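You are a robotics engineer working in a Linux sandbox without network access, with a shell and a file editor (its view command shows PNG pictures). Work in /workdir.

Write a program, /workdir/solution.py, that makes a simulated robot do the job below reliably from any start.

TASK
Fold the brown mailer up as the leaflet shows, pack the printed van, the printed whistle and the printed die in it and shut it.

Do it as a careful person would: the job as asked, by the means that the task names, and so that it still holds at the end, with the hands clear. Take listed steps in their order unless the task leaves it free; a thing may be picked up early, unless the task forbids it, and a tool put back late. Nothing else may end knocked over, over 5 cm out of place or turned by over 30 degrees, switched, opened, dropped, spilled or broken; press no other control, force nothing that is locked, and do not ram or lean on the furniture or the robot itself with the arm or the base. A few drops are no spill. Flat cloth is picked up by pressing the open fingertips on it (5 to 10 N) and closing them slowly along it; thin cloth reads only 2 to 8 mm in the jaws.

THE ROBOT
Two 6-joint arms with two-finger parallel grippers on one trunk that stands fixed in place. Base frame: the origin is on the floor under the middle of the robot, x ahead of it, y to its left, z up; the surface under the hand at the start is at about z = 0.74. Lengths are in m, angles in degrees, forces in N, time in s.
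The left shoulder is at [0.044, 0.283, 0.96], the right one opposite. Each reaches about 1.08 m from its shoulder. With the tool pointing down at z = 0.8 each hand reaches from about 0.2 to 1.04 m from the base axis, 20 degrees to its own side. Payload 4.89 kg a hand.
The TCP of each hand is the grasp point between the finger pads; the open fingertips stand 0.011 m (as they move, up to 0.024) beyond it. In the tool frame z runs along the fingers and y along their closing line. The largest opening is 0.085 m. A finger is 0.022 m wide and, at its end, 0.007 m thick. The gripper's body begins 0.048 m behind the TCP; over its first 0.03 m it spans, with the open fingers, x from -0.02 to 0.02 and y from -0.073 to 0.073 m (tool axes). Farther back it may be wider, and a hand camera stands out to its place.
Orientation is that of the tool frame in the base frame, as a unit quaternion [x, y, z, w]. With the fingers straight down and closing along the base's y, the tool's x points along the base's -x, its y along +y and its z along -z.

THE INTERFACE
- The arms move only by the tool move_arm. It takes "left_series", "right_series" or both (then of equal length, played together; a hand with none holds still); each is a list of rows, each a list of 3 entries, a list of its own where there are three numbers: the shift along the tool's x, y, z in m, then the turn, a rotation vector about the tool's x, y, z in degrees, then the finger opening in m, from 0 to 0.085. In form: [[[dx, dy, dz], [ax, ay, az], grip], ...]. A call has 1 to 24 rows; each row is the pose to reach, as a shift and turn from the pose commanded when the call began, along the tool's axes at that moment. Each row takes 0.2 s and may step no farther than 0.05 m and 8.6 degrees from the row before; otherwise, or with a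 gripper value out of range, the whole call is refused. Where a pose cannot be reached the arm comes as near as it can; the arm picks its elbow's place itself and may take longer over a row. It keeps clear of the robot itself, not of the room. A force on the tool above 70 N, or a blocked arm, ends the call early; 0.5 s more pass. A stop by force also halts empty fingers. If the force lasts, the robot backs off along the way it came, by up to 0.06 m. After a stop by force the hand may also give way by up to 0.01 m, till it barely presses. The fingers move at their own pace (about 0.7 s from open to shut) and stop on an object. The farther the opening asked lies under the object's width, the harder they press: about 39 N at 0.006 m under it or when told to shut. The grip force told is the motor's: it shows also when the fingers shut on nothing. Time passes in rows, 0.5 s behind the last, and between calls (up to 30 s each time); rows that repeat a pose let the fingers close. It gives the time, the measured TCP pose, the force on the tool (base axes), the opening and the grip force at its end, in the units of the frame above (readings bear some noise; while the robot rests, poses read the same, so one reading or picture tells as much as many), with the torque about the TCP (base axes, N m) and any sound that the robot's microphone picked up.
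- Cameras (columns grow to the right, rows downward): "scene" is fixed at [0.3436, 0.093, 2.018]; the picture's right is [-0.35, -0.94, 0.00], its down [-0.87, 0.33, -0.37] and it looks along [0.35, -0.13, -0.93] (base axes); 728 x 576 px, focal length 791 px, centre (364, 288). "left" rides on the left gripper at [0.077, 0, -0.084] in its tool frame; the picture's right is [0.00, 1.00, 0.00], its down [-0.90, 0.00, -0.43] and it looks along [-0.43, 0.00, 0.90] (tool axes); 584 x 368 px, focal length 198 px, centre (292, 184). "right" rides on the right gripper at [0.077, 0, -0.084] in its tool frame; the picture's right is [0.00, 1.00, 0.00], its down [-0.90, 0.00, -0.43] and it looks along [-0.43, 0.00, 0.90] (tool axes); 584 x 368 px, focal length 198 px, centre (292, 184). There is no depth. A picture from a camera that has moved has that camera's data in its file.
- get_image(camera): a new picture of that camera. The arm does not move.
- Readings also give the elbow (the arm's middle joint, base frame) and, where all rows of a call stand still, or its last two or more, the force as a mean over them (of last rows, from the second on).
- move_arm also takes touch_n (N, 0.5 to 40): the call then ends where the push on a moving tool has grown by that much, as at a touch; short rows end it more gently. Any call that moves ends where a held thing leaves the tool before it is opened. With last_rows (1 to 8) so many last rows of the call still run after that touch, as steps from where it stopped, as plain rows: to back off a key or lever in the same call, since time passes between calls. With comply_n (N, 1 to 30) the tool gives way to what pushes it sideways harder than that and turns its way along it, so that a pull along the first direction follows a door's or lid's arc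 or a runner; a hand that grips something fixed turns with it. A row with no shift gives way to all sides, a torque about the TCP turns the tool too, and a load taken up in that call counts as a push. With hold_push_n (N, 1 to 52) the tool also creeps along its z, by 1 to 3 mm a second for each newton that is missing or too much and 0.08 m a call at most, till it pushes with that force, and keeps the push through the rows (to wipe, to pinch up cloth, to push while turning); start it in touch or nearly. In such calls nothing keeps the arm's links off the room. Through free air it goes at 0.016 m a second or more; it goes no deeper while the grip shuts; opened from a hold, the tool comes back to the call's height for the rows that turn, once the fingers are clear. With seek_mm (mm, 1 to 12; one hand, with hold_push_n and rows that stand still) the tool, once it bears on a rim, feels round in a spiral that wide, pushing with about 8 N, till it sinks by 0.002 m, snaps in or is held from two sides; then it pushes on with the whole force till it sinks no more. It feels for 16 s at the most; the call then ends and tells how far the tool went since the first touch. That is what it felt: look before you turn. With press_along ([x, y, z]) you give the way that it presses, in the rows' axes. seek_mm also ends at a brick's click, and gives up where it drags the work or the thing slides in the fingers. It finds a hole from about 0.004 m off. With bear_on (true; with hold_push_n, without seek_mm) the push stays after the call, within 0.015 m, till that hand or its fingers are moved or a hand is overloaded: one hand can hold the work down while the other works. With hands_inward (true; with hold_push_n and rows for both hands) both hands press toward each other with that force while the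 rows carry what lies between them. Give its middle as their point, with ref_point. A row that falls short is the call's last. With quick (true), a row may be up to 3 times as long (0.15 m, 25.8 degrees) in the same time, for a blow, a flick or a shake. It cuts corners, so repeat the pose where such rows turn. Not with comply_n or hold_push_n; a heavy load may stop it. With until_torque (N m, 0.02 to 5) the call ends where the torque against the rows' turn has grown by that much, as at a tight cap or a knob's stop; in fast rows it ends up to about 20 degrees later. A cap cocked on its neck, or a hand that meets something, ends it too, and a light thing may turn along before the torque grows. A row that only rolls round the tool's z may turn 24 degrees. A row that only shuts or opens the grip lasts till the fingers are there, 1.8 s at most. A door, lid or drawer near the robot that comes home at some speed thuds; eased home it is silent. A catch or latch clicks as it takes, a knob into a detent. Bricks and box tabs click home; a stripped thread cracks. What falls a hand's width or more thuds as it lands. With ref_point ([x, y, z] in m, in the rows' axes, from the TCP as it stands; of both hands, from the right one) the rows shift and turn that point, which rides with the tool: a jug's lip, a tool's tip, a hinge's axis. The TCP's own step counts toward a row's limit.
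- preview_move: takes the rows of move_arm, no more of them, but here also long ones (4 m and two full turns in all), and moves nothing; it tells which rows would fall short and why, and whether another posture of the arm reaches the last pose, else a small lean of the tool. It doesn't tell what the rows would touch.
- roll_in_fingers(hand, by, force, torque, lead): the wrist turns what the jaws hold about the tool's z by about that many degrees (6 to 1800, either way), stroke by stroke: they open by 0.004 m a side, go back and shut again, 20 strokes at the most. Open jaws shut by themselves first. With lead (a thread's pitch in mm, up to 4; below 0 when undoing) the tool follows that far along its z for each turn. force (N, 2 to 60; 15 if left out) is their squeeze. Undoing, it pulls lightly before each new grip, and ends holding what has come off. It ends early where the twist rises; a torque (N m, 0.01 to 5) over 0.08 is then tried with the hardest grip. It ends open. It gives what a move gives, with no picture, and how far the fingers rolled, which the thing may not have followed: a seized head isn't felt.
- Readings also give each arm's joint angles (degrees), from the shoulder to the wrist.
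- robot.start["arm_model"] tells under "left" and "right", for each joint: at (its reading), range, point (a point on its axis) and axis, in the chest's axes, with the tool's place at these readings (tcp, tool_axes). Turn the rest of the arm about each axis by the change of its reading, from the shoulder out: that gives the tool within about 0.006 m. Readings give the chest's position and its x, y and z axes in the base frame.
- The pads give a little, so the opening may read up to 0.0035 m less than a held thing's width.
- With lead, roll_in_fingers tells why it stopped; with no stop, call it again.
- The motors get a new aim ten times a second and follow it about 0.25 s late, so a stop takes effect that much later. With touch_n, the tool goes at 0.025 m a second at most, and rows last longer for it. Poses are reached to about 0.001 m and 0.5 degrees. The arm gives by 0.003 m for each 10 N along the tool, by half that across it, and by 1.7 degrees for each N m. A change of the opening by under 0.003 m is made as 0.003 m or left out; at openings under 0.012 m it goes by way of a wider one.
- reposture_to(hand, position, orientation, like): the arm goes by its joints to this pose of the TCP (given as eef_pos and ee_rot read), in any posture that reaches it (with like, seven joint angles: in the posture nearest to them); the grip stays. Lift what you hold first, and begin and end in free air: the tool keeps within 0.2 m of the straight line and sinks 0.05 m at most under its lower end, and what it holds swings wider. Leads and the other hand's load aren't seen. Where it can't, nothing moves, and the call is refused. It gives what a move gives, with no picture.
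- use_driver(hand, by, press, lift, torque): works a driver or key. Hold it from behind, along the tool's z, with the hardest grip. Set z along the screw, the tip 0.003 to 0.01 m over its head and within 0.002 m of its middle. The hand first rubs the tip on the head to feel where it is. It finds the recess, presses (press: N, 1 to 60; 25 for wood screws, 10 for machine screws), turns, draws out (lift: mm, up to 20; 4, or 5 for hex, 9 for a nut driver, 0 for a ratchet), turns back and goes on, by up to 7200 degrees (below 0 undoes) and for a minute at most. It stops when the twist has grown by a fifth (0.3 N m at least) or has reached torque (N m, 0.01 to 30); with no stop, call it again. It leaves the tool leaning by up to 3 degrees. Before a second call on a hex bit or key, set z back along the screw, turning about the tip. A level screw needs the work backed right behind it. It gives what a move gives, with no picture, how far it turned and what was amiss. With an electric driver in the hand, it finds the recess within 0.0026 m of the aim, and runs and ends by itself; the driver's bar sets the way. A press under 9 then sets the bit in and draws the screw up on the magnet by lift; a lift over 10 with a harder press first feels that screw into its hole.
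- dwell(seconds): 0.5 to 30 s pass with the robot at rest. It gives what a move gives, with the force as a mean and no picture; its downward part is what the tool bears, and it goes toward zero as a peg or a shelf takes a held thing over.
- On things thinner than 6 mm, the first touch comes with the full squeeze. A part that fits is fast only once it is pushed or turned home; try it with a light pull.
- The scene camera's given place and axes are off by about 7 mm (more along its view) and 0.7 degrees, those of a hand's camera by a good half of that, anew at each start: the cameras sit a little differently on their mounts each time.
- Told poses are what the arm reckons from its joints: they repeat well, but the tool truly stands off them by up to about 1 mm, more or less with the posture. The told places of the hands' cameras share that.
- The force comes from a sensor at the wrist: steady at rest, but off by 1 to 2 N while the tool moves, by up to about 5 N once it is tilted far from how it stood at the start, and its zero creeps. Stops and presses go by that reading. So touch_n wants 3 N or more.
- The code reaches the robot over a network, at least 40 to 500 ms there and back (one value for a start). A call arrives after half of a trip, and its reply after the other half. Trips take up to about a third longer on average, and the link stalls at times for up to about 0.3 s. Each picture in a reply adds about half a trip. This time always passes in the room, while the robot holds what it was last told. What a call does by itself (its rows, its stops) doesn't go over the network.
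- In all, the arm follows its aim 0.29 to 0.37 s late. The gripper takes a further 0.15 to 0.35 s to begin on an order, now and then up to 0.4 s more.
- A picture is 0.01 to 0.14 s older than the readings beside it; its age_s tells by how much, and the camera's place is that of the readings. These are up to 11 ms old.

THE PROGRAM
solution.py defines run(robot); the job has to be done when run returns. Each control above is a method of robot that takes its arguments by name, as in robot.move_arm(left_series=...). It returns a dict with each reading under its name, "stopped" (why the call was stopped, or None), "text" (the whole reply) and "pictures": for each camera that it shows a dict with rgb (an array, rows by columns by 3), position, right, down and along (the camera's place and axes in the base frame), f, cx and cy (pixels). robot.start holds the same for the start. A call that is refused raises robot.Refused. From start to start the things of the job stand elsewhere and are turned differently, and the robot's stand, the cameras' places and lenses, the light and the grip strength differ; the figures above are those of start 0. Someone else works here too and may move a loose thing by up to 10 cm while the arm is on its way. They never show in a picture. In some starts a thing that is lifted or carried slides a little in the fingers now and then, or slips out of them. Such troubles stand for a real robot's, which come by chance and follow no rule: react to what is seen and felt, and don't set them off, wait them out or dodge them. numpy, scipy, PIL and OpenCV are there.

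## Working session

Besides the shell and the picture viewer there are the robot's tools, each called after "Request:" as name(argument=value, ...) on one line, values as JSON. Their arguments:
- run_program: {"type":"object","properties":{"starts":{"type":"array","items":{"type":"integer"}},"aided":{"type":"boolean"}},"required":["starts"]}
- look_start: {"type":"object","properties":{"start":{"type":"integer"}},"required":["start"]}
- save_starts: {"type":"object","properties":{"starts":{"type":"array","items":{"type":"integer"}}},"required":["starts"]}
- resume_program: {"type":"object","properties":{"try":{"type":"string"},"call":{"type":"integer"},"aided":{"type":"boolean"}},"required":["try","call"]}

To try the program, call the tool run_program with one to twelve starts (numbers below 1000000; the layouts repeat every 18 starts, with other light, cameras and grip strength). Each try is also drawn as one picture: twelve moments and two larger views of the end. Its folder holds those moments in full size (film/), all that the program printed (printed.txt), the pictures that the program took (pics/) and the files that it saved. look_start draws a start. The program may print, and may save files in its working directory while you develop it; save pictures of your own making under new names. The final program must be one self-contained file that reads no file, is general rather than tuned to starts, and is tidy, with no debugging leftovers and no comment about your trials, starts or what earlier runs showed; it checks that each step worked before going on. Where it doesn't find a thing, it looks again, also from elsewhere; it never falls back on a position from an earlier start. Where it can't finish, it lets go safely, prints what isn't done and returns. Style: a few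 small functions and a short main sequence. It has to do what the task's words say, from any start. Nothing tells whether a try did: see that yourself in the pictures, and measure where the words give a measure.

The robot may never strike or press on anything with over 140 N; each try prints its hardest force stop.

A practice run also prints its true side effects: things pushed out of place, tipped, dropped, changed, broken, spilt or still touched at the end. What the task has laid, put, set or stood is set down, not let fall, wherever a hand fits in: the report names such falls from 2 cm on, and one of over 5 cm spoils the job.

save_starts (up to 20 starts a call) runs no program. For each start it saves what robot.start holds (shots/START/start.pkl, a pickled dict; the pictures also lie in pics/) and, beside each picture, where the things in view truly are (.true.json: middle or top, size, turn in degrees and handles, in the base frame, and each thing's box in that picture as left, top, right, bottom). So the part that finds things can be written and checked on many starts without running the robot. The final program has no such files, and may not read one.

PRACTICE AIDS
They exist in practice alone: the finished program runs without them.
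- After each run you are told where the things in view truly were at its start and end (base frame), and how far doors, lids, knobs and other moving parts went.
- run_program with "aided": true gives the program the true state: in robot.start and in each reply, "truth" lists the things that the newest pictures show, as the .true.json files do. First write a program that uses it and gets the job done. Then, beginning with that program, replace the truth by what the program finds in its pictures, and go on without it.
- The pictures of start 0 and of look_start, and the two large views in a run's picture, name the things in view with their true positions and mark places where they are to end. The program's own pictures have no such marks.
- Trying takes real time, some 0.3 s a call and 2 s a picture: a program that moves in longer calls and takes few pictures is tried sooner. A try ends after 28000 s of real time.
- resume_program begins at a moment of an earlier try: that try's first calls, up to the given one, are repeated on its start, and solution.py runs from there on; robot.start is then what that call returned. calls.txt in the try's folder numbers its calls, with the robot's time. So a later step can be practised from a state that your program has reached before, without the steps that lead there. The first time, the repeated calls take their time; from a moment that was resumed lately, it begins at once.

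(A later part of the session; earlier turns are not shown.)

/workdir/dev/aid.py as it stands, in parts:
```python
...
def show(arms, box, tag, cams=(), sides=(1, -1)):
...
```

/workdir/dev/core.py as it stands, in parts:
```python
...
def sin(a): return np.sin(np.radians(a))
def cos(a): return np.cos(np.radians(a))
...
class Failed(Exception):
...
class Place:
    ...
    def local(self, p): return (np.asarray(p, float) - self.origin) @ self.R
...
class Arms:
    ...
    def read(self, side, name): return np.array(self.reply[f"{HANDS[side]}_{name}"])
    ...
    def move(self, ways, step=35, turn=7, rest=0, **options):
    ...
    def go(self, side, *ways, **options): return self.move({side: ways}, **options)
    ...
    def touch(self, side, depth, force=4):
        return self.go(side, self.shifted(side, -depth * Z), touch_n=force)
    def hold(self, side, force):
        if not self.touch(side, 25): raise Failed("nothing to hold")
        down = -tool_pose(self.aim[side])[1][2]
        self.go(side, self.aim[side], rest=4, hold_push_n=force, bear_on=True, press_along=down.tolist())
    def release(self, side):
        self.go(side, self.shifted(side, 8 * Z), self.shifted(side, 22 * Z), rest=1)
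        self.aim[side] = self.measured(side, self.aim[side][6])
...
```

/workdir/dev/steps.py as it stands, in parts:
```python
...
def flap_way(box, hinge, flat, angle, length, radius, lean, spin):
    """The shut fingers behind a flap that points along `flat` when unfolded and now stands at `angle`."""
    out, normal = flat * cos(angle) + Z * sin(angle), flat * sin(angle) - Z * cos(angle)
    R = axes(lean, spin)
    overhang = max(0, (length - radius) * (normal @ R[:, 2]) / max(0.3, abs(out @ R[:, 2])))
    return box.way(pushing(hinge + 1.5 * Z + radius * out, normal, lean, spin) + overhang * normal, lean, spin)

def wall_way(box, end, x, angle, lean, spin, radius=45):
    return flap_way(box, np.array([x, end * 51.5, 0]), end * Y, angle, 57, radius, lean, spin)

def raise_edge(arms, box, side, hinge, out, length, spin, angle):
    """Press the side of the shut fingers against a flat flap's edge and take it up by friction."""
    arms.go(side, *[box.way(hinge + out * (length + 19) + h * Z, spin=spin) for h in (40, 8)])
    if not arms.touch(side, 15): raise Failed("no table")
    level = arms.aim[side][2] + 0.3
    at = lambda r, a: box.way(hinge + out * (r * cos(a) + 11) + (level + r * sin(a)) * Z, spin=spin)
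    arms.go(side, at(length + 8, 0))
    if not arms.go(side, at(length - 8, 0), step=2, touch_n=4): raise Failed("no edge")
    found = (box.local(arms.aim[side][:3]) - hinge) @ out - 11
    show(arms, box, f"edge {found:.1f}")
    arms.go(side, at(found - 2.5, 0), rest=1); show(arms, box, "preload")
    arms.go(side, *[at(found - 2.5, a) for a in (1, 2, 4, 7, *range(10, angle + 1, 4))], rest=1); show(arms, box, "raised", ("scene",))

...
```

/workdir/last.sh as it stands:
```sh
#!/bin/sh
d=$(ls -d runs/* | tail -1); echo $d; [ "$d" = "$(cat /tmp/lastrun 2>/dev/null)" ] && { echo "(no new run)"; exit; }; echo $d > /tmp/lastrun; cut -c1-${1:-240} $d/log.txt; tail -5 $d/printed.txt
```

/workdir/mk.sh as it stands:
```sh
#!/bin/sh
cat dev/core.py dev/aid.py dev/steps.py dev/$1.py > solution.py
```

View /workdir/v/a.png

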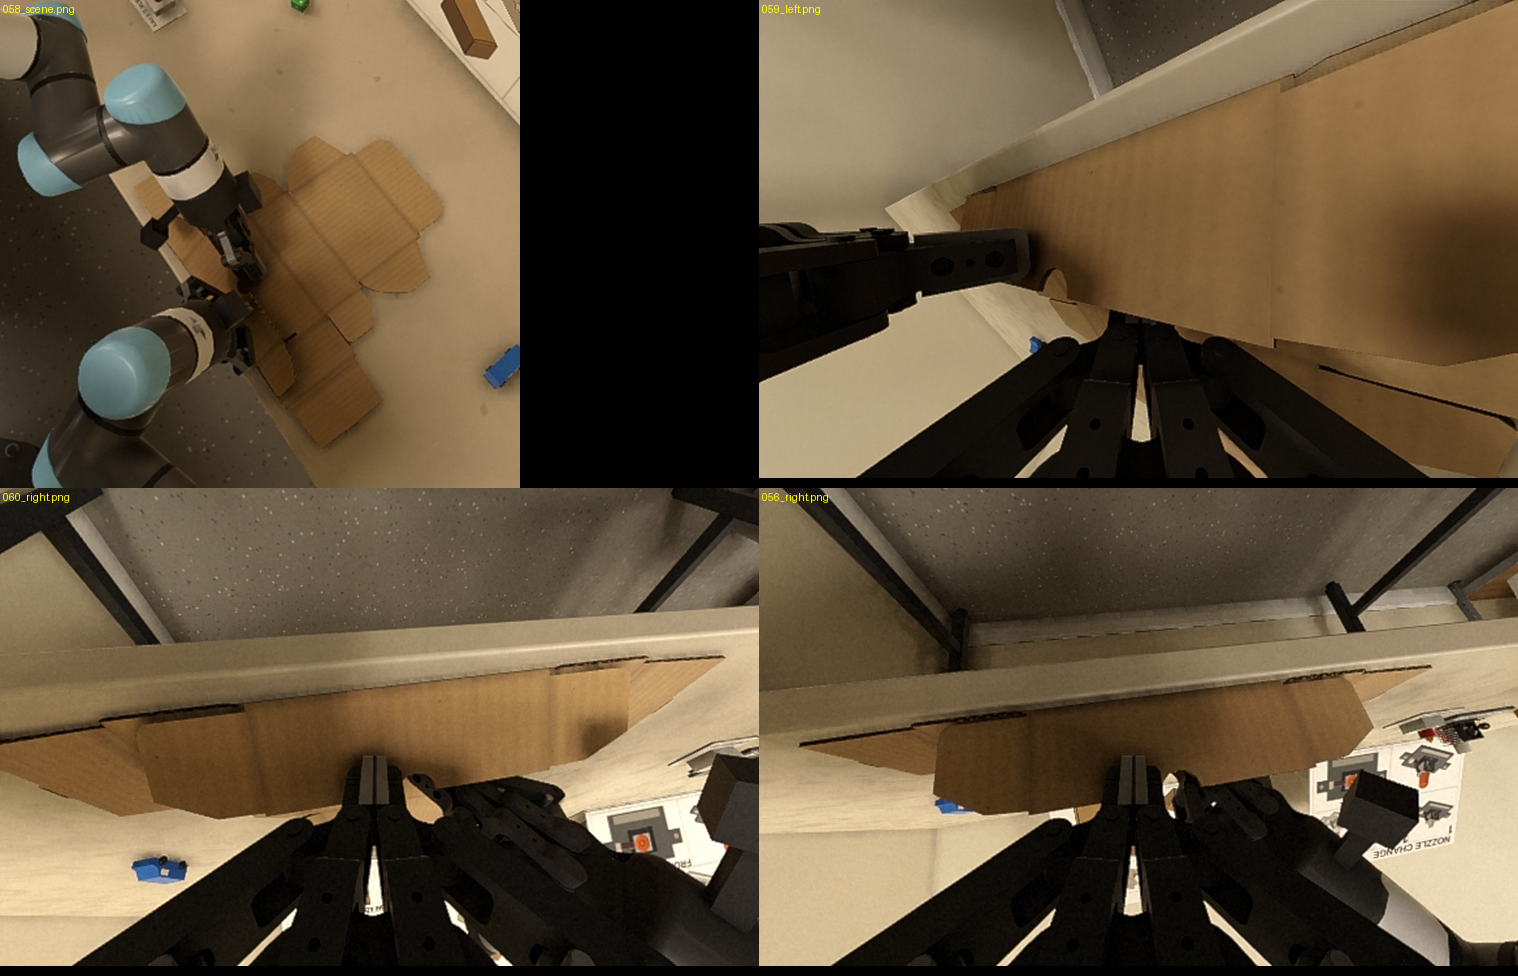

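```bash
cd /workdir && python - <<'EOF'
s=open('dev/steps.py').read()
a=s.index("def raise_edge")
s=s[:a]+'''def raise_lid_edge(arms, box, x):
    """Press the side of the shut fingers against the tuck flap's edge and take it up by friction, so that the lid keeps a slight bend."""
    arms.go(1, *[box.way((x, 279, h), spin=180) for h in (40, 8)])
    if not arms.touch(1, 15): raise Failed("no table")
    level = arms.aim[1][2] - 0.3
    at = lambda r, a: box.way((x, 109.5 + 11 + r * cos(a), level + r * sin(a)), spin=180)
    arms.go(1, at(157, 0))
    if not arms.go(1, at(143, 0), step=2, touch_n=4): raise Failed("no edge")
    found = box.local(arms.aim[1][:3])[1] - 120.5
    show(arms, box, f"edge {found:.1f}")
    arms.go(1, at(found - 3.5, 0), rest=1); show(arms, box, "preload")
    arms.go(1, *[at(found - 3.5 - a / 25, a) for a in (1, 2, 4, 7, *range(10, 41, 3))], rest=1); show(arms, box, "raised", ("scene",))
    arms.go(1, *[at(found + k, a) for k, a in ((-4, 35), (-3, 30), (-1, 25), (3, 20), (8, 14))], box.way((x, 277, 15), spin=180), rest=1); show(arms, box, "let", ("scene",))

def fold_back_wall(arms, box, top=172):
    lean = (-20, -52)
    arms.move({-1: [box.way((15, -28, h), lean) for h in (60, 20)], 1: [box.way((30, 200, 60), spin=90), box.way((30, 278, 40), spin=180)]})
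    arms.hold(-1, 22); show(arms, box, "hold")
    hinge = np.array([30, 51.5, 0])
    raise_lid_edge(arms, box, 30)
    def edge(a):
        r = np.interp(a, [9, 20, 32], [207, 205, 202])
        return box.way((30, 51.5 + 11 + r * cos(a), r * sin(a) - np.interp(a, [9, 40], [20, 12])), spin=180)
    arms.go(1, *map(edge, range(9, 26, 2)), rest=1); show(arms, box, "25", ("scene",))
    arms.go(1, *map(edge, range(27, 44, 4)), rest=1); show(arms, box, "43", ("scene",))
    def way(a):
        lean = (np.interp(a, [50, 110], [0, 10]), np.interp(a, [45, 80, 110, 150], [0, 25, 20, 0]))
        return flap_way(box, hinge, Y, a, 201, np.interp(a, [45, 60, 85, 115], [191, 185, 165, 45]), lean, np.interp(a, [45, 85], [180, 170]))
    for a0, a1 in ((50, 60), (60, 85), (85, 100), (100, 115), (115, 145)):
        arms.go(1, *map(way, range(a0, a1 + 1, 5)), rest=1); show(arms, box, str(a1), ("scene",))
    arms.go(1, *map(way, np.linspace(145, top, 6)), rest=2); show(arms, box, "top", ("scene", "left", "right"))
    arms.go(1, *[wall_way(box, 1, 30, a, (10, np.interp(a, [70, 110, 150], [30, 20, 0])), 170) for a in np.linspace(top, 70, 18)], box.way((100, 140, 60), (25, 20), 160)); show(arms, box, "free", ("scene", "left"))
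    arms.release(-1)
    arms.move({-1: [box.way((-60, -60, 120), (-20, -10))], 1: [box.way((220, 100, 150), (10, 0), 120), box.way((200, -60, 150), (10, -10), 0)]})

def fold_front_wall(arms, box, top=172):
    lean = (-20, 0)
    arms.move({-1: [box.way((0, 27, h), lean) for h in (80, 15)], 1: [box.way((30, -150, h), (20, -45), 0) for h in (60, -20)]})
    arms.hold(-1, 20); show(arms, box, "hold")
    way = lambda a: wall_way(box, -1, 25, a, (20, np.interp(a, [90, 160], [-45, -30])), 0)
    arms.go(1, *map(way, range(-15, 91, 5)), rest=1); show(arms, box, "90", ("scene", "right"))
    arms.go(1, *map(way, np.linspace(90, top, 14)), rest=2); show(arms, box, "top", ("scene", "right"))
    arms.go(1, *map(way, np.linspace(top, 65, 18)), box.way((100, -120, 100), (10, -20))); show(arms, box, "free", ("scene", "right"))
    arms.release(-1)
    arms.go(-1, box.way((-20, 10, 70), lean), box.way((-100, -60, 120), (-10, -10)))
'''
open('dev/steps.py','w').write(s)
EOF
./mk.sh t1; python dev/dry.py; ./mk.sh t2
```

```text
12 {'right limit': (0, array([  11.,   78.,   12.,   90.,   90., -169.]))}
35 {'arms': (23, 'pad', 'pad')}
39 {'arms': (23, 'pad', 'pad')}
52 {'arms': (12, 'cam', 'link')}
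55 {'arms': (12, 'cam', 'link')}
[5] caged [6] placed [11] hold [15] edge [16] preload [17] raised [19] let [21] 25 [23] 43 [25] 60 [27] 85 [29] 100 [31] 115 [33] 145 [35] top [39] free [44] back [48] hold [49] 90 [52] top [55] free [59] front
```

Request:
resume_program(try="016_start11", call=7, aided=true)

```text
start 11: the program ran to its end; ended at 94 s after 55 calls; force stops 0; side effects: none; picture: runs/018_start11/film.png
truly, at the start (base frame, m): brown mailer middle [0.763, 0.027, 0.741], turned -89.0 degrees; printed van middle [0.847, -0.341, 0.75], turned -175.0 degrees; brown mailer inside top [0.767, 0.027, 0.743], turned -89.0 degrees; printed whistle middle [0.988, -0.289, 0.748], turned -148.0 degrees; printed die middle [0.934, 0.219, 0.75], turned 23.0 degrees; brown mailer left front ear middle [0.682, 0.128, 0.741], turned to -0.0 degrees (shut 90.0, open 0.0); brown mailer left inner wall middle [0.759, 0.204, 0.741], turned to -0.0 degrees (shut 90.0, open 0.0); brown mailer left wall top middle [0.76, 0.172, 0.741], turned to -0.0 degrees (shut 90.0, open 0.0); nozzle middle [0.775, 0.335, 0.761], turned -90.0 degrees; brown mailer left outer wall middle [0.761, 0.14, 0.741], turned to -0.0 degrees (shut 90.0, open 0.0); nozzle holder middle [0.771, 0.335, 0.749], turned -90.0 degrees; brown mailer right inner wall middle [0.768, -0.149, 0.741], turned to -0.0 degrees (shut 90.0, open 0.0); brown mailer front wall middle [0.683, 0.025, 0.741], turned to 0.0 degrees (shut 90.0, open 0.0); brown mailer right wall top middle [0.767, -0.118, 0.741], turned to -0.0 degrees (shut 90.0, open 0.0); brown mailer left back ear middle [0.84, 0.132, 0.741], turned to 0.0 degrees (shut 90.0, open 0.0); silicone sock middle [0.715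, 0.47, 0.757], turned 0.0 degrees
truly, at the end (base frame, m): brown mailer middle [0.671, -0.084, 0.741], turned -90.0 degrees; printed van middle [0.847, -0.341, 0.75], turned -175.0 degrees; brown mailer inside top [0.675, -0.084, 0.743], turned -90.0 degrees; printed whistle middle [0.988, -0.289, 0.748], turned -148.0 degrees; printed die middle [0.934, 0.219, 0.75], turned 23.0 degrees; brown mailer left front ear middle [0.611, 0.019, 0.768], turned to -0.5 degrees (shut 90.0, open 0.0); brown mailer right front ear middle [0.611, -0.186, 0.768], turned to -0.3 degrees (shut 90.0, open 0.0); brown mailer front wall middle [0.611, -0.084, 0.769], turned to 72.1 degrees (shut 90.0, open 0.0); brown mailer left outer wall middle [0.672, 0.029, 0.742], turned to 0.5 degrees (shut 90.0, open 0.0); brown mailer left wall top middle [0.672, 0.061, 0.742], turned to 0.0 degrees (shut 90.0, open 0.0); brown mailer left inner wall middle [0.672, 0.092, 0.742], turned to 0.0 degrees (shut 90.0, open 0.0); brown mailer right outer wall middle [0.671, -0.196, 0.742], turned to 0.2 degrees (shut 90.0, open 0.0); brown mailer right wall top middle [0.671, -0.229, 0.742], turned to 0.0 degrees (shut 90.0, open 0.0); brown mailer left lid wing middle [0.77, 0.009, 0.809], turned to -9.0 degrees (shut 90.0, open 0.0); brown mailer right inner wall middle [0.671, -0.26, 0.742], turned to 0.0 degrees (shut 90.0, open 0.0); brown mailer left back ear middle [0.749, 0.018, 0.75], turned to 0.2 degrees (shut 90.0, open 0.0)
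truly, parts that move: brown mailer left front ear turns from 90 (shut) to 0 (open) degrees: -0 at the start, -0.5 to 0.1 on the way, -0.5 at the end; brown mailer left inner wall turns from 90 (shut) to 0 (open) degrees: -0 at the start, -0 to -0 on the way, 0 at the end; brown mailer left wall top turns from 90 (shut) to 0 (open) degrees: -0 at the start, -0 to 0.1 on the way, 0 at the end; brown mailer left outer wall turns from 90 (shut) to 0 (open) degrees: -0 at the start, -0 to 1.8 on the way, 0.5 at the end; brown mailer right inner wall turns from 90 (shut) to 0 (open) degrees: -0 at the start, -0 to -0 on the way, 0 at the end; brown mailer front wall turns from 90 (shut) to 0 (open) degrees: 0 at the start, 0 to 132.1 on the way, 72.1 at the end; brown mailer right wall top turns from 90 (shut) to 0 (open) degrees: -0 at the start, -0 to -0 on the way, 0 at the end; brown mailer left back ear turns from 90 (shut) to 0 (open) degrees: 0 at the start, 0 to 0.2 on the way, 0.2 at the end
```

```bash
cd /workdir && ./last.sh 200
```

```text
runs/018_start11
[4] hold t=24.0 |r [ 30. 278.  40.] e=[-0.2  0.   0.2] F=[-0. -0.  0.] w=0.0 |l [ 15. -28.  12.] e=[0. 0. 0.] F=[-2.  0. 22.] w=0.0 
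[8] edge 151.4 t=29.5 |r [ 30. 272.  -0.] e=[0. 0. 0.] F=[-0.  0.  2.] w=0.0 |l [ 15. -29.  12.] e=[ 0.1 -0.2  0. ] F=[-2. -0. 22.] w=0.0 ["stopped in row 6 (right hand): the force on the tool changed
[9] preload t=30.7 |r [ 30. 272.  -0.] e=[0.4 3.2 0.2] F=[ 0. 10.  2.] w=0.0 |l [ 15. -29.  12.] e=[ 0.1 -0.4  0. ] F=[-2. -1. 22.] w=0.0 
[10] raised t=34.6 |r [ 31. 235.  96.] e=[1.3 2.6 2.2] F=[1. 7. 5.] w=0.0 |l [ 15. -30.  12.] e=[ 0.5 -1.2 -0.3] F=[-2. -2. 22.] w=0.0 
      l=36 tf=11 | [0.644, -0.081, 0.741] -90.0 0 
[12] let t=36.9 |r [ 30. 277.  14.] e=[ 0.2  0.2 -0.6] F=[-0. -0.  1.] w=0.0 |l [ 15. -30.  12.] e=[ 0.5 -1.2 -0.3] F=[-2. -2. 22.] w=0.0 
      l=13 tf=1 | [0.644, -0.081, 0.741] -90.0 0 
[14] 25 t=39.7 |r [ 31. 247.  70.] e=[ 0.6  0.1 -0.5] F=[-0.  1.  1.] w=0.0 |l [ 15. -30.  12.] e=[ 0.5 -1.1 -0.3] F=[-2. -2. 22.] w=0.0 
      bw=6 l=26 tf=2 | [0.644, -0.081, 0.741] -90.0 0 
[16] 43 t=41.7 |r [ 31. 210. 126.] e=[ 0.5 -0.   0.1] F=[-0.  2. -0.] w=0.0 |l [ 15. -30.  12.] e=[ 0.5 -1.1 -0.3] F=[-2. -2. 22.] w=0.0 
      bw=15 l=37 tf=4 | [0.644, -0.081, 0.741] -90.0 0 
[18] 60 t=43.4 |r [ 31. 160. 153.] e=[ 1.   0.4 -0.4] F=[-1.  2.  0.] w=0.0 |l [ 15. -30.  12.] e=[ 0.5 -1.1 -0.3] F=[-2. -2. 22.] w=0.0 
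      bw=18 l=54 tf=5 | [0.644, -0.081, 0.741] -90.0 0 
[20] 85 t=46.5 |r [ 31.  80. 164.] e=[ 0.8  1.5 -0.5] F=[1. 2. 1.] w=0.0 |l [ 16. -30.  12.] e=[ 0.6 -1.  -0.3] F=[-2. -2. 22.] w=0.0 
      bw=13 l=86 tf=4 | [0.644, -0.081, 0.741] -90.0 0 
[22] 100 t=48.4 |r [ 30.  46. 106.] e=[ 0.5  1.4 -0.5] F=[-0.  1.  2.] w=0.0 |l [ 16. -29.  12.] e=[ 0.6 -0.9 -0.3] F=[-2. -2. 22.] w=0.0 
      bw=9 l=117 tf=3 | [0.644, -0.081, 0.741] -90.0 0 
[24] 115 t=50.2 |r [30. 44. 50.] e=[-0.  2.  3.] F=[ 0.  0. 11.] w=0.0 |l [ 16. -29.  12.] e=[ 0.6 -0.9 -0.3] F=[-1. -1. 22.] w=0.0 
      bw=17 llw=-5 l=138 rlw=-5 tf=1 | [0.644, -0.081, 0.741] -90.0 0 
[26] 145 t=52.7 |r [30. 24. 40.] e=[0.2 5.  6.3] F=[-0.  9. 15.] w=0.0 |l [ 16. -29.  12.] e=[ 0.6 -0.9 -0.3] F=[-2. -2. 21.] w=0.0 
      bw=36 llw=-5? l=142 rlw=-13 tf=-5 | [0.644, -0.081, 0.741] -90.0 0 
[28] top t=55.2 |r [30. 11. 26.] e=[ 0.2  3.5 14.8] F=[ 2. -3. 34.] w=0.0 |l [ 16. -30.  11.] e=[ 0.6 -1.7 -0.5] F=[-2. -2. 23.] w=0.0 
      bw=58 llw=-23 l=145 rlw=-23 tf=-62 | [0.644, -0.081, 0.741] -90.0 0 
[32] free t=60.8 |r [101. 141.  59.] e=[ 1.   1.1 -0.7] F=[0. 0. 0.] w=0.0 |l [ 16. -30.  12.] e=[ 0.6 -1.6 -0.3] F=[-2. -3. 22.] w=0.0 
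      bw=23 llw=-23? l=87 rlw=-8 tf=-15 | [0.644, -0.081, 0.741] -90.0 0 
[37] back t=69.8 |r [200. -59. 148.] e=[ 0.4  1.4 -2. ] F=[-0. -0.  1.] w=0.0 |l [-60. -60. 120.] e=[-0.1  0.  -0.1] F=[0. 0. 1.] w=0.0 
      bw=23? llw=-8 l=86 rlw=-8? tf=-15 | [0.644, -0.081, 0.741] -90.0 0 
[41] hold t=75.5 |r [  30. -149.  -21.] e=[-0.3  1.  -1. ] F=[-1. -2.  1.] w=0.0 |l [ 1. 27. 11.] e=[0. 0. 0.] F=[-1. -6. 16.] w=0.0 
[42] 90 t=81.0 |r [ 26. -62.  46.] e=[ 0.8 -0.8 -0.8] F=[ 0. -6.  0.] w=0.0 |l [ 2. 29.  9.] e=[ 0.5  2.  -1.9] F=[ 1. -2. 19.] w=0.0 
      bw=6 fw=64 llw=-19 low=1 l=143 rlw=-19 row=1 tf=-81 | [0.659, -0.082, 0.747] -92.0 6 
[45] top t=85.2 |r [ 24. -10.  25.] e=[-0.5 -2.4 10. ] F=[  1. -15.  24.] w=0.0 |l [ 1. 28.  3.] e=[-0.6  1.2 -7.4] F=[ 0.  1. 19.] w=0.0 
      bw=11 fw=132 llw=-20 l=143 rlw=-20 tf=-93 | [0.671, -0.084, 0.741] -90.0 0 
[48] free t=90.5 |r [ 101. -119.   98.] e=[ 0.6  1.  -1.7] F=[-1. -0.  0.] w=0.0 |l [ 1. 28.  3.] e=[-0.6  1.4 -7.3] F=[-4. -2. 20.] w=0.0 
      bw=12 fw=72 llw=-20 l=143 rlw=-20 tf=-93 | [0.671, -0.084, 0.741] -90.0 0 
[52] front t=94.0 |r [ 100. -118.   98.] e=[ 0.2  1.6 -1.8] F=[-2. -1.  1.] w=0.0 |l [-100.  -60.  120.] e=[-0.4  0.2 -0. ] F=[0. 0. 0.] w=0.0 
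      bw=12? fw=72 llw=-9 l=143? rlw=-20? tf=-93? | [0.671, -0.084, 0.741] -90.0 0 
```

```bash
cd /workdir && ls && ls dev runs && cat mk.sh last.sh && cat dev/core.py
```

```text
dev
last.sh
mk.sh
pics
runs
shots
solution.py
start0
tab.py
v
dev:
aid.py
core.py
dry.py
e1.py
e2.py
e3.py
e4.py
e5.py
e6.py
e7.py
e8.py
e9.py
kin.py
lib.py
mont.py
r1.py
r2.py
rect.py
steps.py
t1.py
t2.py

runs:
002_start11
003_start11
004_start11
005_start11
006_start11
007_start11
008_start11
009_start11
010_start11
011_start11
012_start11
013_start11
014_start11
015_start11
016_start11
017_start11
018_start11
#!/bin/sh
cat dev/core.py dev/aid.py dev/steps.py dev/$1.py > solution.py
#!/bin/sh
d=$(ls -d runs/* | tail -1); echo $d; [ "$d" = "$(cat /tmp/lastrun 2>/dev/null)" ] && { echo "(no new run)"; exit; }; echo $d > /tmp/lastrun; cut -c1-${1:-240} $d/log.txt; tail -5 $d/printed.txt
import numpy as np, cv2, pickle
from scipy.spatial.transform import Rotation

X, Y, Z = np.eye(3)
HANDS = {1: "right", -1: "left"}
TO_BASE = np.column_stack([-Y, X, Z])      # the table frame (mm; right, ahead, up) in the robot's base frame
TABLE = np.array([0, 0, 0.74])

def sin(a): return np.sin(np.radians(a))
def cos(a): return np.cos(np.radians(a))
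def rot(vec): return Rotation.from_rotvec(np.asarray(vec, float), degrees=True).as_matrix()
def rotvec(R): return Rotation.from_matrix(R).as_rotvec(degrees=True)
def wrap(a): return (a + 180) % 360 - 180

class Failed(Exception):
    pass

def reach(gap):
    return 57.15 * np.sqrt(1 - (gap / 114.3 - 0.106) ** 2) - 32.6

def axes(lean, spin):
    return rot([-lean[1], lean[0], 0]) @ rot(spin * Z) @ np.column_stack([-Y, -X, -Z])

def tool_pose(w):
    R = axes(w[3:5], w[5])
    return w[:3] - reach(w[6]) * R[:, 2], R

class Place:
    """A frame that lies on the table: origin, turn and (side = -1) mirrored in x."""
    def __init__(self, x=0, y=0, turn=0, side=1):
        self.origin, self.turn, self.side = np.array([x, y, 0.0]), turn, side
        self.R = rot(turn * Z) @ np.diag([side, 1, 1])
    def point(self, p): return self.origin + np.asarray(p, float) @ self.R.T
    def local(self, p): return (np.asarray(p, float) - self.origin) @ self.R
    def seen_from(self, side): return Place(*self.origin[:2], self.turn, side)
    def way(self, tip, lean=(0, 0), spin=0, gap=0):
        return np.r_[self.point(tip), self.R[:2, :2] @ lean, self.side * spin + self.turn, gap]

class Arms:
    def __init__(self, robot):
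        self.robot, self.reply, self.aim = robot, robot.start, {}
        self.T = {}; self.n = 0; self.note(robot.start)
        for side in HANDS:
            gap = self.read(side, "grip_width") * 1000
            self.aim[side] = self.measured(side, 0 if gap < 3 else min(gap, 85))
    def note(self, r):
        for t in r.get("truth", []) or []: self.T[t["name"].replace("brown mailer ", "")] = dict(t, n=self.n)
    def read(self, side, name): return np.array(self.reply[f"{HANDS[side]}_{name}"])
    def force(self, side): return self.read(side, "wrist_force") @ TO_BASE
    def measured(self, side, gap):
        R = TO_BASE.T @ Rotation.from_quat(self.read(side, "ee_rot")).as_matrix()
        tip = (self.read(side, "eef_pos") - TABLE) @ TO_BASE * 1000 + reach(gap) * R[:, 2]
        lean = -R[:2, 2] / (np.hypot(*R[:2, 2]) + 1e-9) * np.degrees(np.arccos(np.clip(-R[2, 2], -1, 1)))
        joints = self.read(side, "joint angles")
        near = joints[0] - joints[-1]
        spin = near + wrap(-rotvec(axes(lean, 0).T @ R)[2] - near)
        return np.r_[tip, lean, spin, gap]
    def rows(self, side, ways, step, turn):
        out, last = [], self.aim[side]
        for w in ways:
            d = w - last
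            angle = np.linalg.norm(d[3:5]) + abs(d[5])
            n = int(max((np.linalg.norm(d[:3]) + 0.45 * angle) / step, angle / turn, abs(d[6]) / 20)) + 1
            out += [last + d * (k + 1) / n for k in range(n)]
            last = w
        return out
    def move(self, ways, step=35, turn=7, rest=0, **options):
        paths = {side: self.rows(side, w, step, turn) for side, w in ways.items()}
        count = max(map(len, paths.values())) + rest
        for first in range(0, count, 24):
            series = {}
            for side, path in paths.items():
                part = (path + path[-1:] * count)[:count][first:first + 24]
                p0, R0 = tool_pose(self.aim[side])
                series[HANDS[side] + "_series"] = [[((p - p0) @ R0 / 1000).tolist(), rotvec(R0.T @ R).tolist(), float(np.clip(w[6], 0, 85)) / 1000]
                                                   for w in part for p, R in [tool_pose(w)]]
                self.aim[side] = part[-1]
            self.reply = self.robot.move_arm(**series, **options); self.n += 1
            with open("texts.txt", "a") as f: print(self.n, self.reply["text"], file=f)
            short = "short by" in self.reply["text"]
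            if short or self.reply["stopped"] or "hold_push_n" in options:
                for side in paths:
                    self.aim[side] = self.measured(side, self.aim[side][6])
            if short:
                raise Failed([l for l in self.reply["text"].split("\n") if "short by" in l])
            if self.reply["stopped"]:
                if "touch_n" not in options: raise Failed(self.reply["stopped"])
                return True
        return False
    def go(self, side, *ways, **options): return self.move({side: ways}, **options)
    def shifted(self, side, shift): return self.aim[side] + np.r_[shift, 0, 0, 0, 0]
    def touch(self, side, depth, force=4):
        return self.go(side, self.shifted(side, -depth * Z), touch_n=force)
    def hold(self, side, force):
        if not self.touch(side, 25): raise Failed("nothing to hold")
        down = -tool_pose(self.aim[side])[1][2]
        self.go(side, self.aim[side], rest=4, hold_push_n=force, bear_on=True, press_along=down.tolist())
    def release(self, side):
        self.go(side, self.shifted(side, 8 * Z), self.shifted(side, 22 * Z), rest=1)
        self.aim[side] = self.measured(side, self.aim[side][6])
    def lift(self, side, height): self.go(side, self.shifted(side, (height - self.aim[side][2]) * Z))
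    def picture(self, camera):
        r = self.robot.get_image(camera=camera); self.n += 1; self.note(r); return r["pictures"][camera]
```

```bash
cd /workdir && cat dev/aid.py dev/steps.py dev/t1.py dev/t2.py dev/dry.py
```

```text
np.set_printoptions(suppress=True, linewidth=220)
def log(*a):
    with open("log.txt", "a") as f: print(*a, file=f)
def true_place(arms, name="brown mailer"):
    m = arms.T[name]; return Place(-m["centre"][1] * 1000, m["centre"][0] * 1000, wrap(m["yaw"] + 90))
def show(arms, box, tag, cams=(), sides=(1, -1)):
    o = f"[{arms.n}] {tag} t={arms.reply['clock']}"
    for s in sides:
        m = arms.measured(s, arms.aim[s][6])
        o += f" |{HANDS[s][0]} {np.round(box.seen_from(1).local(m[:3]))} e={np.round(m[:3] - arms.aim[s][:3], 1)} F={np.round(arms.force(s))} w={arms.read(s, 'grip_width') * 1000:.1f}"
    extra = [l for l in arms.reply["text"].split("\n") if l and not l.startswith(("left", "right", "chest", "clock"))]
    log(o, [e[:150] for e in extra] if extra else "")
    n = arms.n
    for c in cams: arms.picture(c)
    if cams:
        m = arms.T["brown mailer"]
        log("     ", " ".join("".join(w[0] for w in k.split()) + f"={t['now']:.0f}" + ("" if t["n"] > n else "?") for k, t in sorted(arms.T.items()) if "now" in t and abs(t["now"]) > 0.5), "|", m["centre"], m["yaw"], m["tilt"], "" if m["n"] > n else "?")
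def guarded(f):
    def run(robot):
        arms = Arms(robot)
        try: f(arms)
        except Failed as e:
            log("FAILED", arms.n, e, arms.reply["left_joint angles"], arms.reply["right_joint angles"]); show(arms, true_place(arms), "end", ("scene", "left", "right"))
    return run
STATION = Place(80, 645)

def cage_ways(box, diagonal, swap, slack, height):
    ways = {}
    for side in HANDS:
        k = side * swap
        ways[side] = box.way((k * (131 + slack), k * diagonal * (64 + slack), height), spin=0 if swap > 0 else -180 * np.sign(box.turn))
    return ways

def cage(arms, box, goal, diagonal=1):
    arms.move({s: [cage_ways(box, diagonal, 1, 8, h)[s] for h in (60, 8)] for s in HANDS})
    level = {}
    for s in HANDS:
        arms.touch(s, 15); level[s] = arms.aim[s][2]
    log("level", level)
    places = [Place(*(box.origin + (goal.origin - box.origin) * t)[:2], box.turn + (goal.turn - box.turn) * t) for t in np.linspace(0, 1, 20)]
    arms.move({s: [cage_ways(box, diagonal, 1, 0, level[s])[s]] for s in HANDS}, step=3)
    arms.move({s: [cage_ways(p, diagonal, 1, 0, level[s])[s] for p in places] for s in HANDS}, rest=2)
    show(arms, goal, "caged")
    arms.move({s: [cage_ways(goal, diagonal, 1, 5, h)[s] for h in (level[s], level[s] + 1, 80)] for s in HANDS})

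def pushing(point, normal, lean, spin):
    """Where the shut fingertips stand when their foremost edge is on the face through `point`."""
    R = axes(lean, spin)
    return np.asarray(point) + normal * (1.5 + 11 * abs(normal @ R[:, 0]) + 4.5 * abs(normal @ R[:, 1]))

def flap_way(box, hinge, flat, angle, length, radius, lean, spin):
    """The shut fingers behind a flap that points along `flat` when unfolded and now stands at `angle`."""
    out, normal = flat * cos(angle) + Z * sin(angle), flat * sin(angle) - Z * cos(angle)
    R = axes(lean, spin)
    overhang = max(0, (length - radius) * (normal @ R[:, 2]) / max(0.3, abs(out @ R[:, 2])))
    return box.way(pushing(hinge + 1.5 * Z + radius * out, normal, lean, spin) + overhang * normal, lean, spin)

def wall_way(box, end, x, angle, lean, spin, radius=45):
    return flap_way(box, np.array([x, end * 51.5, 0]), end * Y, angle, 57, radius, lean, spin)

def raise_lid_edge(arms, box, x):
    """Press the side of the shut fingers against the tuck flap's edge and take it up by friction, so that the lid keeps a slight bend."""
    arms.go(1, *[box.way((x, 279, h), spin=180) for h in (40, 8)])
    if not arms.touch(1, 15): raise Failed("no table")
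    level = arms.aim[1][2] - 0.3
    at = lambda r, a: box.way((x, 109.5 + 11 + r * cos(a), level + r * sin(a)), spin=180)
    arms.go(1, at(157, 0))
    if not arms.go(1, at(143, 0), step=2, touch_n=4): raise Failed("no edge")
    found = box.local(arms.aim[1][:3])[1] - 120.5
    show(arms, box, f"edge {found:.1f}")
    arms.go(1, at(found - 3.5, 0), rest=1); show(arms, box, "preload")
    arms.go(1, *[at(found - 3.5 - a / 25, a) for a in (1, 2, 4, 7, *range(10, 41, 3))], rest=1); show(arms, box, "raised", ("scene",))
    arms.go(1, *[at(found + k, a) for k, a in ((-4, 35), (-3, 30), (-1, 25), (3, 20), (8, 14))], box.way((x, 277, 15), spin=180), rest=1); show(arms, box, "let", ("scene",))

def fold_back_wall(arms, box, top=172):
    lean = (-20, -52)
    arms.move({-1: [box.way((15, -28, h), lean) for h in (60, 20)], 1: [box.way((30, 200, 60), spin=90), box.way((30, 278, 40), spin=180)]})
    arms.hold(-1, 22); show(arms, box, "hold")
    hinge = np.array([30, 51.5, 0])
    raise_lid_edge(arms, box, 30)
    def edge(a):
        r = np.interp(a, [9, 20, 32], [207, 205, 202])
        return box.way((30, 51.5 + 11 + r * cos(a), r * sin(a) - np.interp(a, [9, 40], [20, 12])), spin=180)
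    arms.go(1, *map(edge, range(9, 26, 2)), rest=1); show(arms, box, "25", ("scene",))
    arms.go(1, *map(edge, range(27, 44, 4)), rest=1); show(arms, box, "43", ("scene",))
    def way(a):
        lean = (np.interp(a, [50, 110], [0, 10]), np.interp(a, [45, 80, 110, 150], [0, 25, 20, 0]))
        return flap_way(box, hinge, Y, a, 201, np.interp(a, [45, 60, 85, 115], [191, 185, 165, 45]), lean, np.interp(a, [45, 85], [180, 170]))
    for a0, a1 in ((50, 60), (60, 85), (85, 100), (100, 115), (115, 145)):
        arms.go(1, *map(way, range(a0, a1 + 1, 5)), rest=1); show(arms, box, str(a1), ("scene",))
    arms.go(1, *map(way, np.linspace(145, top, 6)), rest=2); show(arms, box, "top", ("scene", "left", "right"))
    arms.go(1, *[wall_way(box, 1, 30, a, (10, np.interp(a, [70, 110, 150], [30, 20, 0])), 170) for a in np.linspace(top, 70, 18)], box.way((100, 140, 60), (25, 20), 160)); show(arms, box, "free", ("scene", "left"))
    arms.release(-1)
    arms.move({-1: [box.way((-60, -60, 120), (-20, -10))], 1: [box.way((220, 100, 150), (10, 0), 120), box.way((200, -60, 150), (10, -10), 0)]})

def fold_front_wall(arms, box, top=172):
    lean = (-20, 0)
    arms.move({-1: [box.way((0, 27, h), lean) for h in (80, 15)], 1: [box.way((30, -150, h), (20, -45), 0) for h in (60, -20)]})
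    arms.hold(-1, 20); show(arms, box, "hold")
    way = lambda a: wall_way(box, -1, 25, a, (20, np.interp(a, [90, 160], [-45, -30])), 0)
    arms.go(1, *map(way, range(-15, 91, 5)), rest=1); show(arms, box, "90", ("scene", "right"))
    arms.go(1, *map(way, np.linspace(90, top, 14)), rest=2); show(arms, box, "top", ("scene", "right"))
    arms.go(1, *map(way, np.linspace(top, 65, 18)), box.way((100, -120, 100), (10, -20))); show(arms, box, "free", ("scene", "right"))
    arms.release(-1)
    arms.go(-1, box.way((-20, 10, 70), lean), box.way((-100, -60, 120), (-10, -10)))
@guarded
def run(arms):
    box = true_place(arms)
    cage(arms, box, STATION); box = STATION
    show(arms, box, "placed", ("left",))
    fold_back_wall(arms, box)
    show(arms, box, "back", ("right",))
    fold_front_wall(arms, box)
    show(arms, box, "front", ("right", "left", "scene"))
@guarded
def run(arms):
    box = STATION
    fold_back_wall(arms, box)
    show(arms, box, "back", ("right",))
    fold_front_wall(arms, box)
    show(arms, box, "front", ("right", "left", "scene"))
"""Dry run of solution.py: kinematics only (reach, joint limits, arm-arm clearance, table clearance)."""
import sys, os, pickle, numpy as np, json
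sys.path.insert(0, "/workdir/dev")
from kin import *
class Fake:
    class Refused(Exception): pass
    def __init__(s, start=11):
        s.start = pickle.load(open(f"/workdir/shots/{start}/start.pkl", "rb"))
        s.truth = json.load(open(f"/workdir/shots/{start}/pics/000_scene.true.json"))["things"]
        s.start["truth"] = s.truth; s.n = 0; s.t = 0
        s.q = {h: np.radians(np.array(s.start[h + "_joint angles"])[IDX]) for h in ARMS}; s.g = {h: 0.085 for h in ARMS}
        s.cmd = {h: (np.array(s.start[h + "_eef_pos"]), Rot.from_quat(s.start[h + "_ee_rot"]).as_matrix()) for h in ARMS}
    def reply(s, stopped=None):
        r = {"clock": round(s.t, 1), "stopped": stopped, "text": "", "truth": s.truth, "pictures": s.start["pictures"]}
        for h in ARMS:
            j = np.zeros(7); j[IDX] = np.degrees(s.q[h])
            r.update({h + "_eef_pos": s.cmd[h][0], h + "_ee_rot": Rot.from_matrix(s.cmd[h][1]).as_quat(), h + "_wrist_force": [0, 0, 0], h + "_grip_width": s.g[h], h + "_joint angles": j})
        return r
    def get_image(s, camera): s.n += 1; return s.reply()
    def move_arm(s, left_series=None, right_series=None, **kw):
        s.n += 1; ser = {h: v for h, v in (("left", left_series), ("right", right_series)) if v}
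        base = dict(s.cmd); worst = (1, 0, 0); notes = {}; stopped = None
        for i in range(len(next(iter(ser.values())))):
            s.t += 0.2
            for h, rows in ser.items():
                d, a, g = rows[i]; p0, R0 = base[h]; p, R = p0 + R0 @ d, R0 @ Rot.from_rotvec(a, degrees=True).as_matrix()
                if np.linalg.norm(p - s.cmd[h][0]) > 0.05 or np.degrees(Rot.from_matrix(R.T @ s.cmd[h][1]).magnitude()) > 8.6: notes["step"] = i
                s.q[h], e, ea = ARMS[h].ik(s.q[h], p, R); s.cmd[h] = (p, R); s.g[h] = g; q = np.degrees(s.q[h])
                if e > 0.001 or ea > 0.5: notes[h + " short"] = (i, round(e * 1000), round(ea), np.round(q))
                elif q[2] < 12 or abs(q[5]) > 171 or not 15 < q[4] < 165: notes[h + " limit"] = (i, np.round(q))
                c, r, nm = ARMS[h].spheres(s.q[h], g); low = np.where(c[:, 0] + r > 0.585, c[:, 2] - r - 0.74, 1); low[[n == "pad" for n in nm]] = 1
                if low.min() < 0.002: notes[h + " low"] = (i, nm[low.argmin()], round(low.min() * 1000))
                if "touch_n" in kw and p[2] < p0[2] - 1e-3 and p[2] + 0.0242 * R[2, 2] - 0.011 * abs(R[2, 0]) < 0.7405:
                    s.cmd[h] = (p + [0, 0, 0.741 - (p[2] + 0.0242 * R[2, 2] - 0.011 * abs(R[2, 0]))], R); stopped = "touch"; notes.pop(h + " low", None)
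            worst = min(worst, clearance(s.q["left"], s.g["left"], s.q["right"], s.g["right"]))
            if stopped: break
        if "touch_n" in kw: stopped = "touch"
        if worst[0] < 0.025: notes["arms"] = (round(worst[0] * 1000), *worst[1:])
        if notes: print(s.n, notes)
        return s.reply(stopped)
if __name__ == "__main__":
    os.makedirs("/tmp/dry", exist_ok=True); src = open("/workdir/solution.py").read(); os.chdir("/tmp/dry")
    for f in ("log.txt", "texts.txt"): open(f, "w").close()
    ns = {}; exec(src, ns); ns["run"](Fake(int(sys.argv[1]) if len(sys.argv) > 1 else 11))
    print(" ".join(" ".join(l.split()[:2]) for l in open("log.txt") if l.startswith(("[", "FAIL"))))
```

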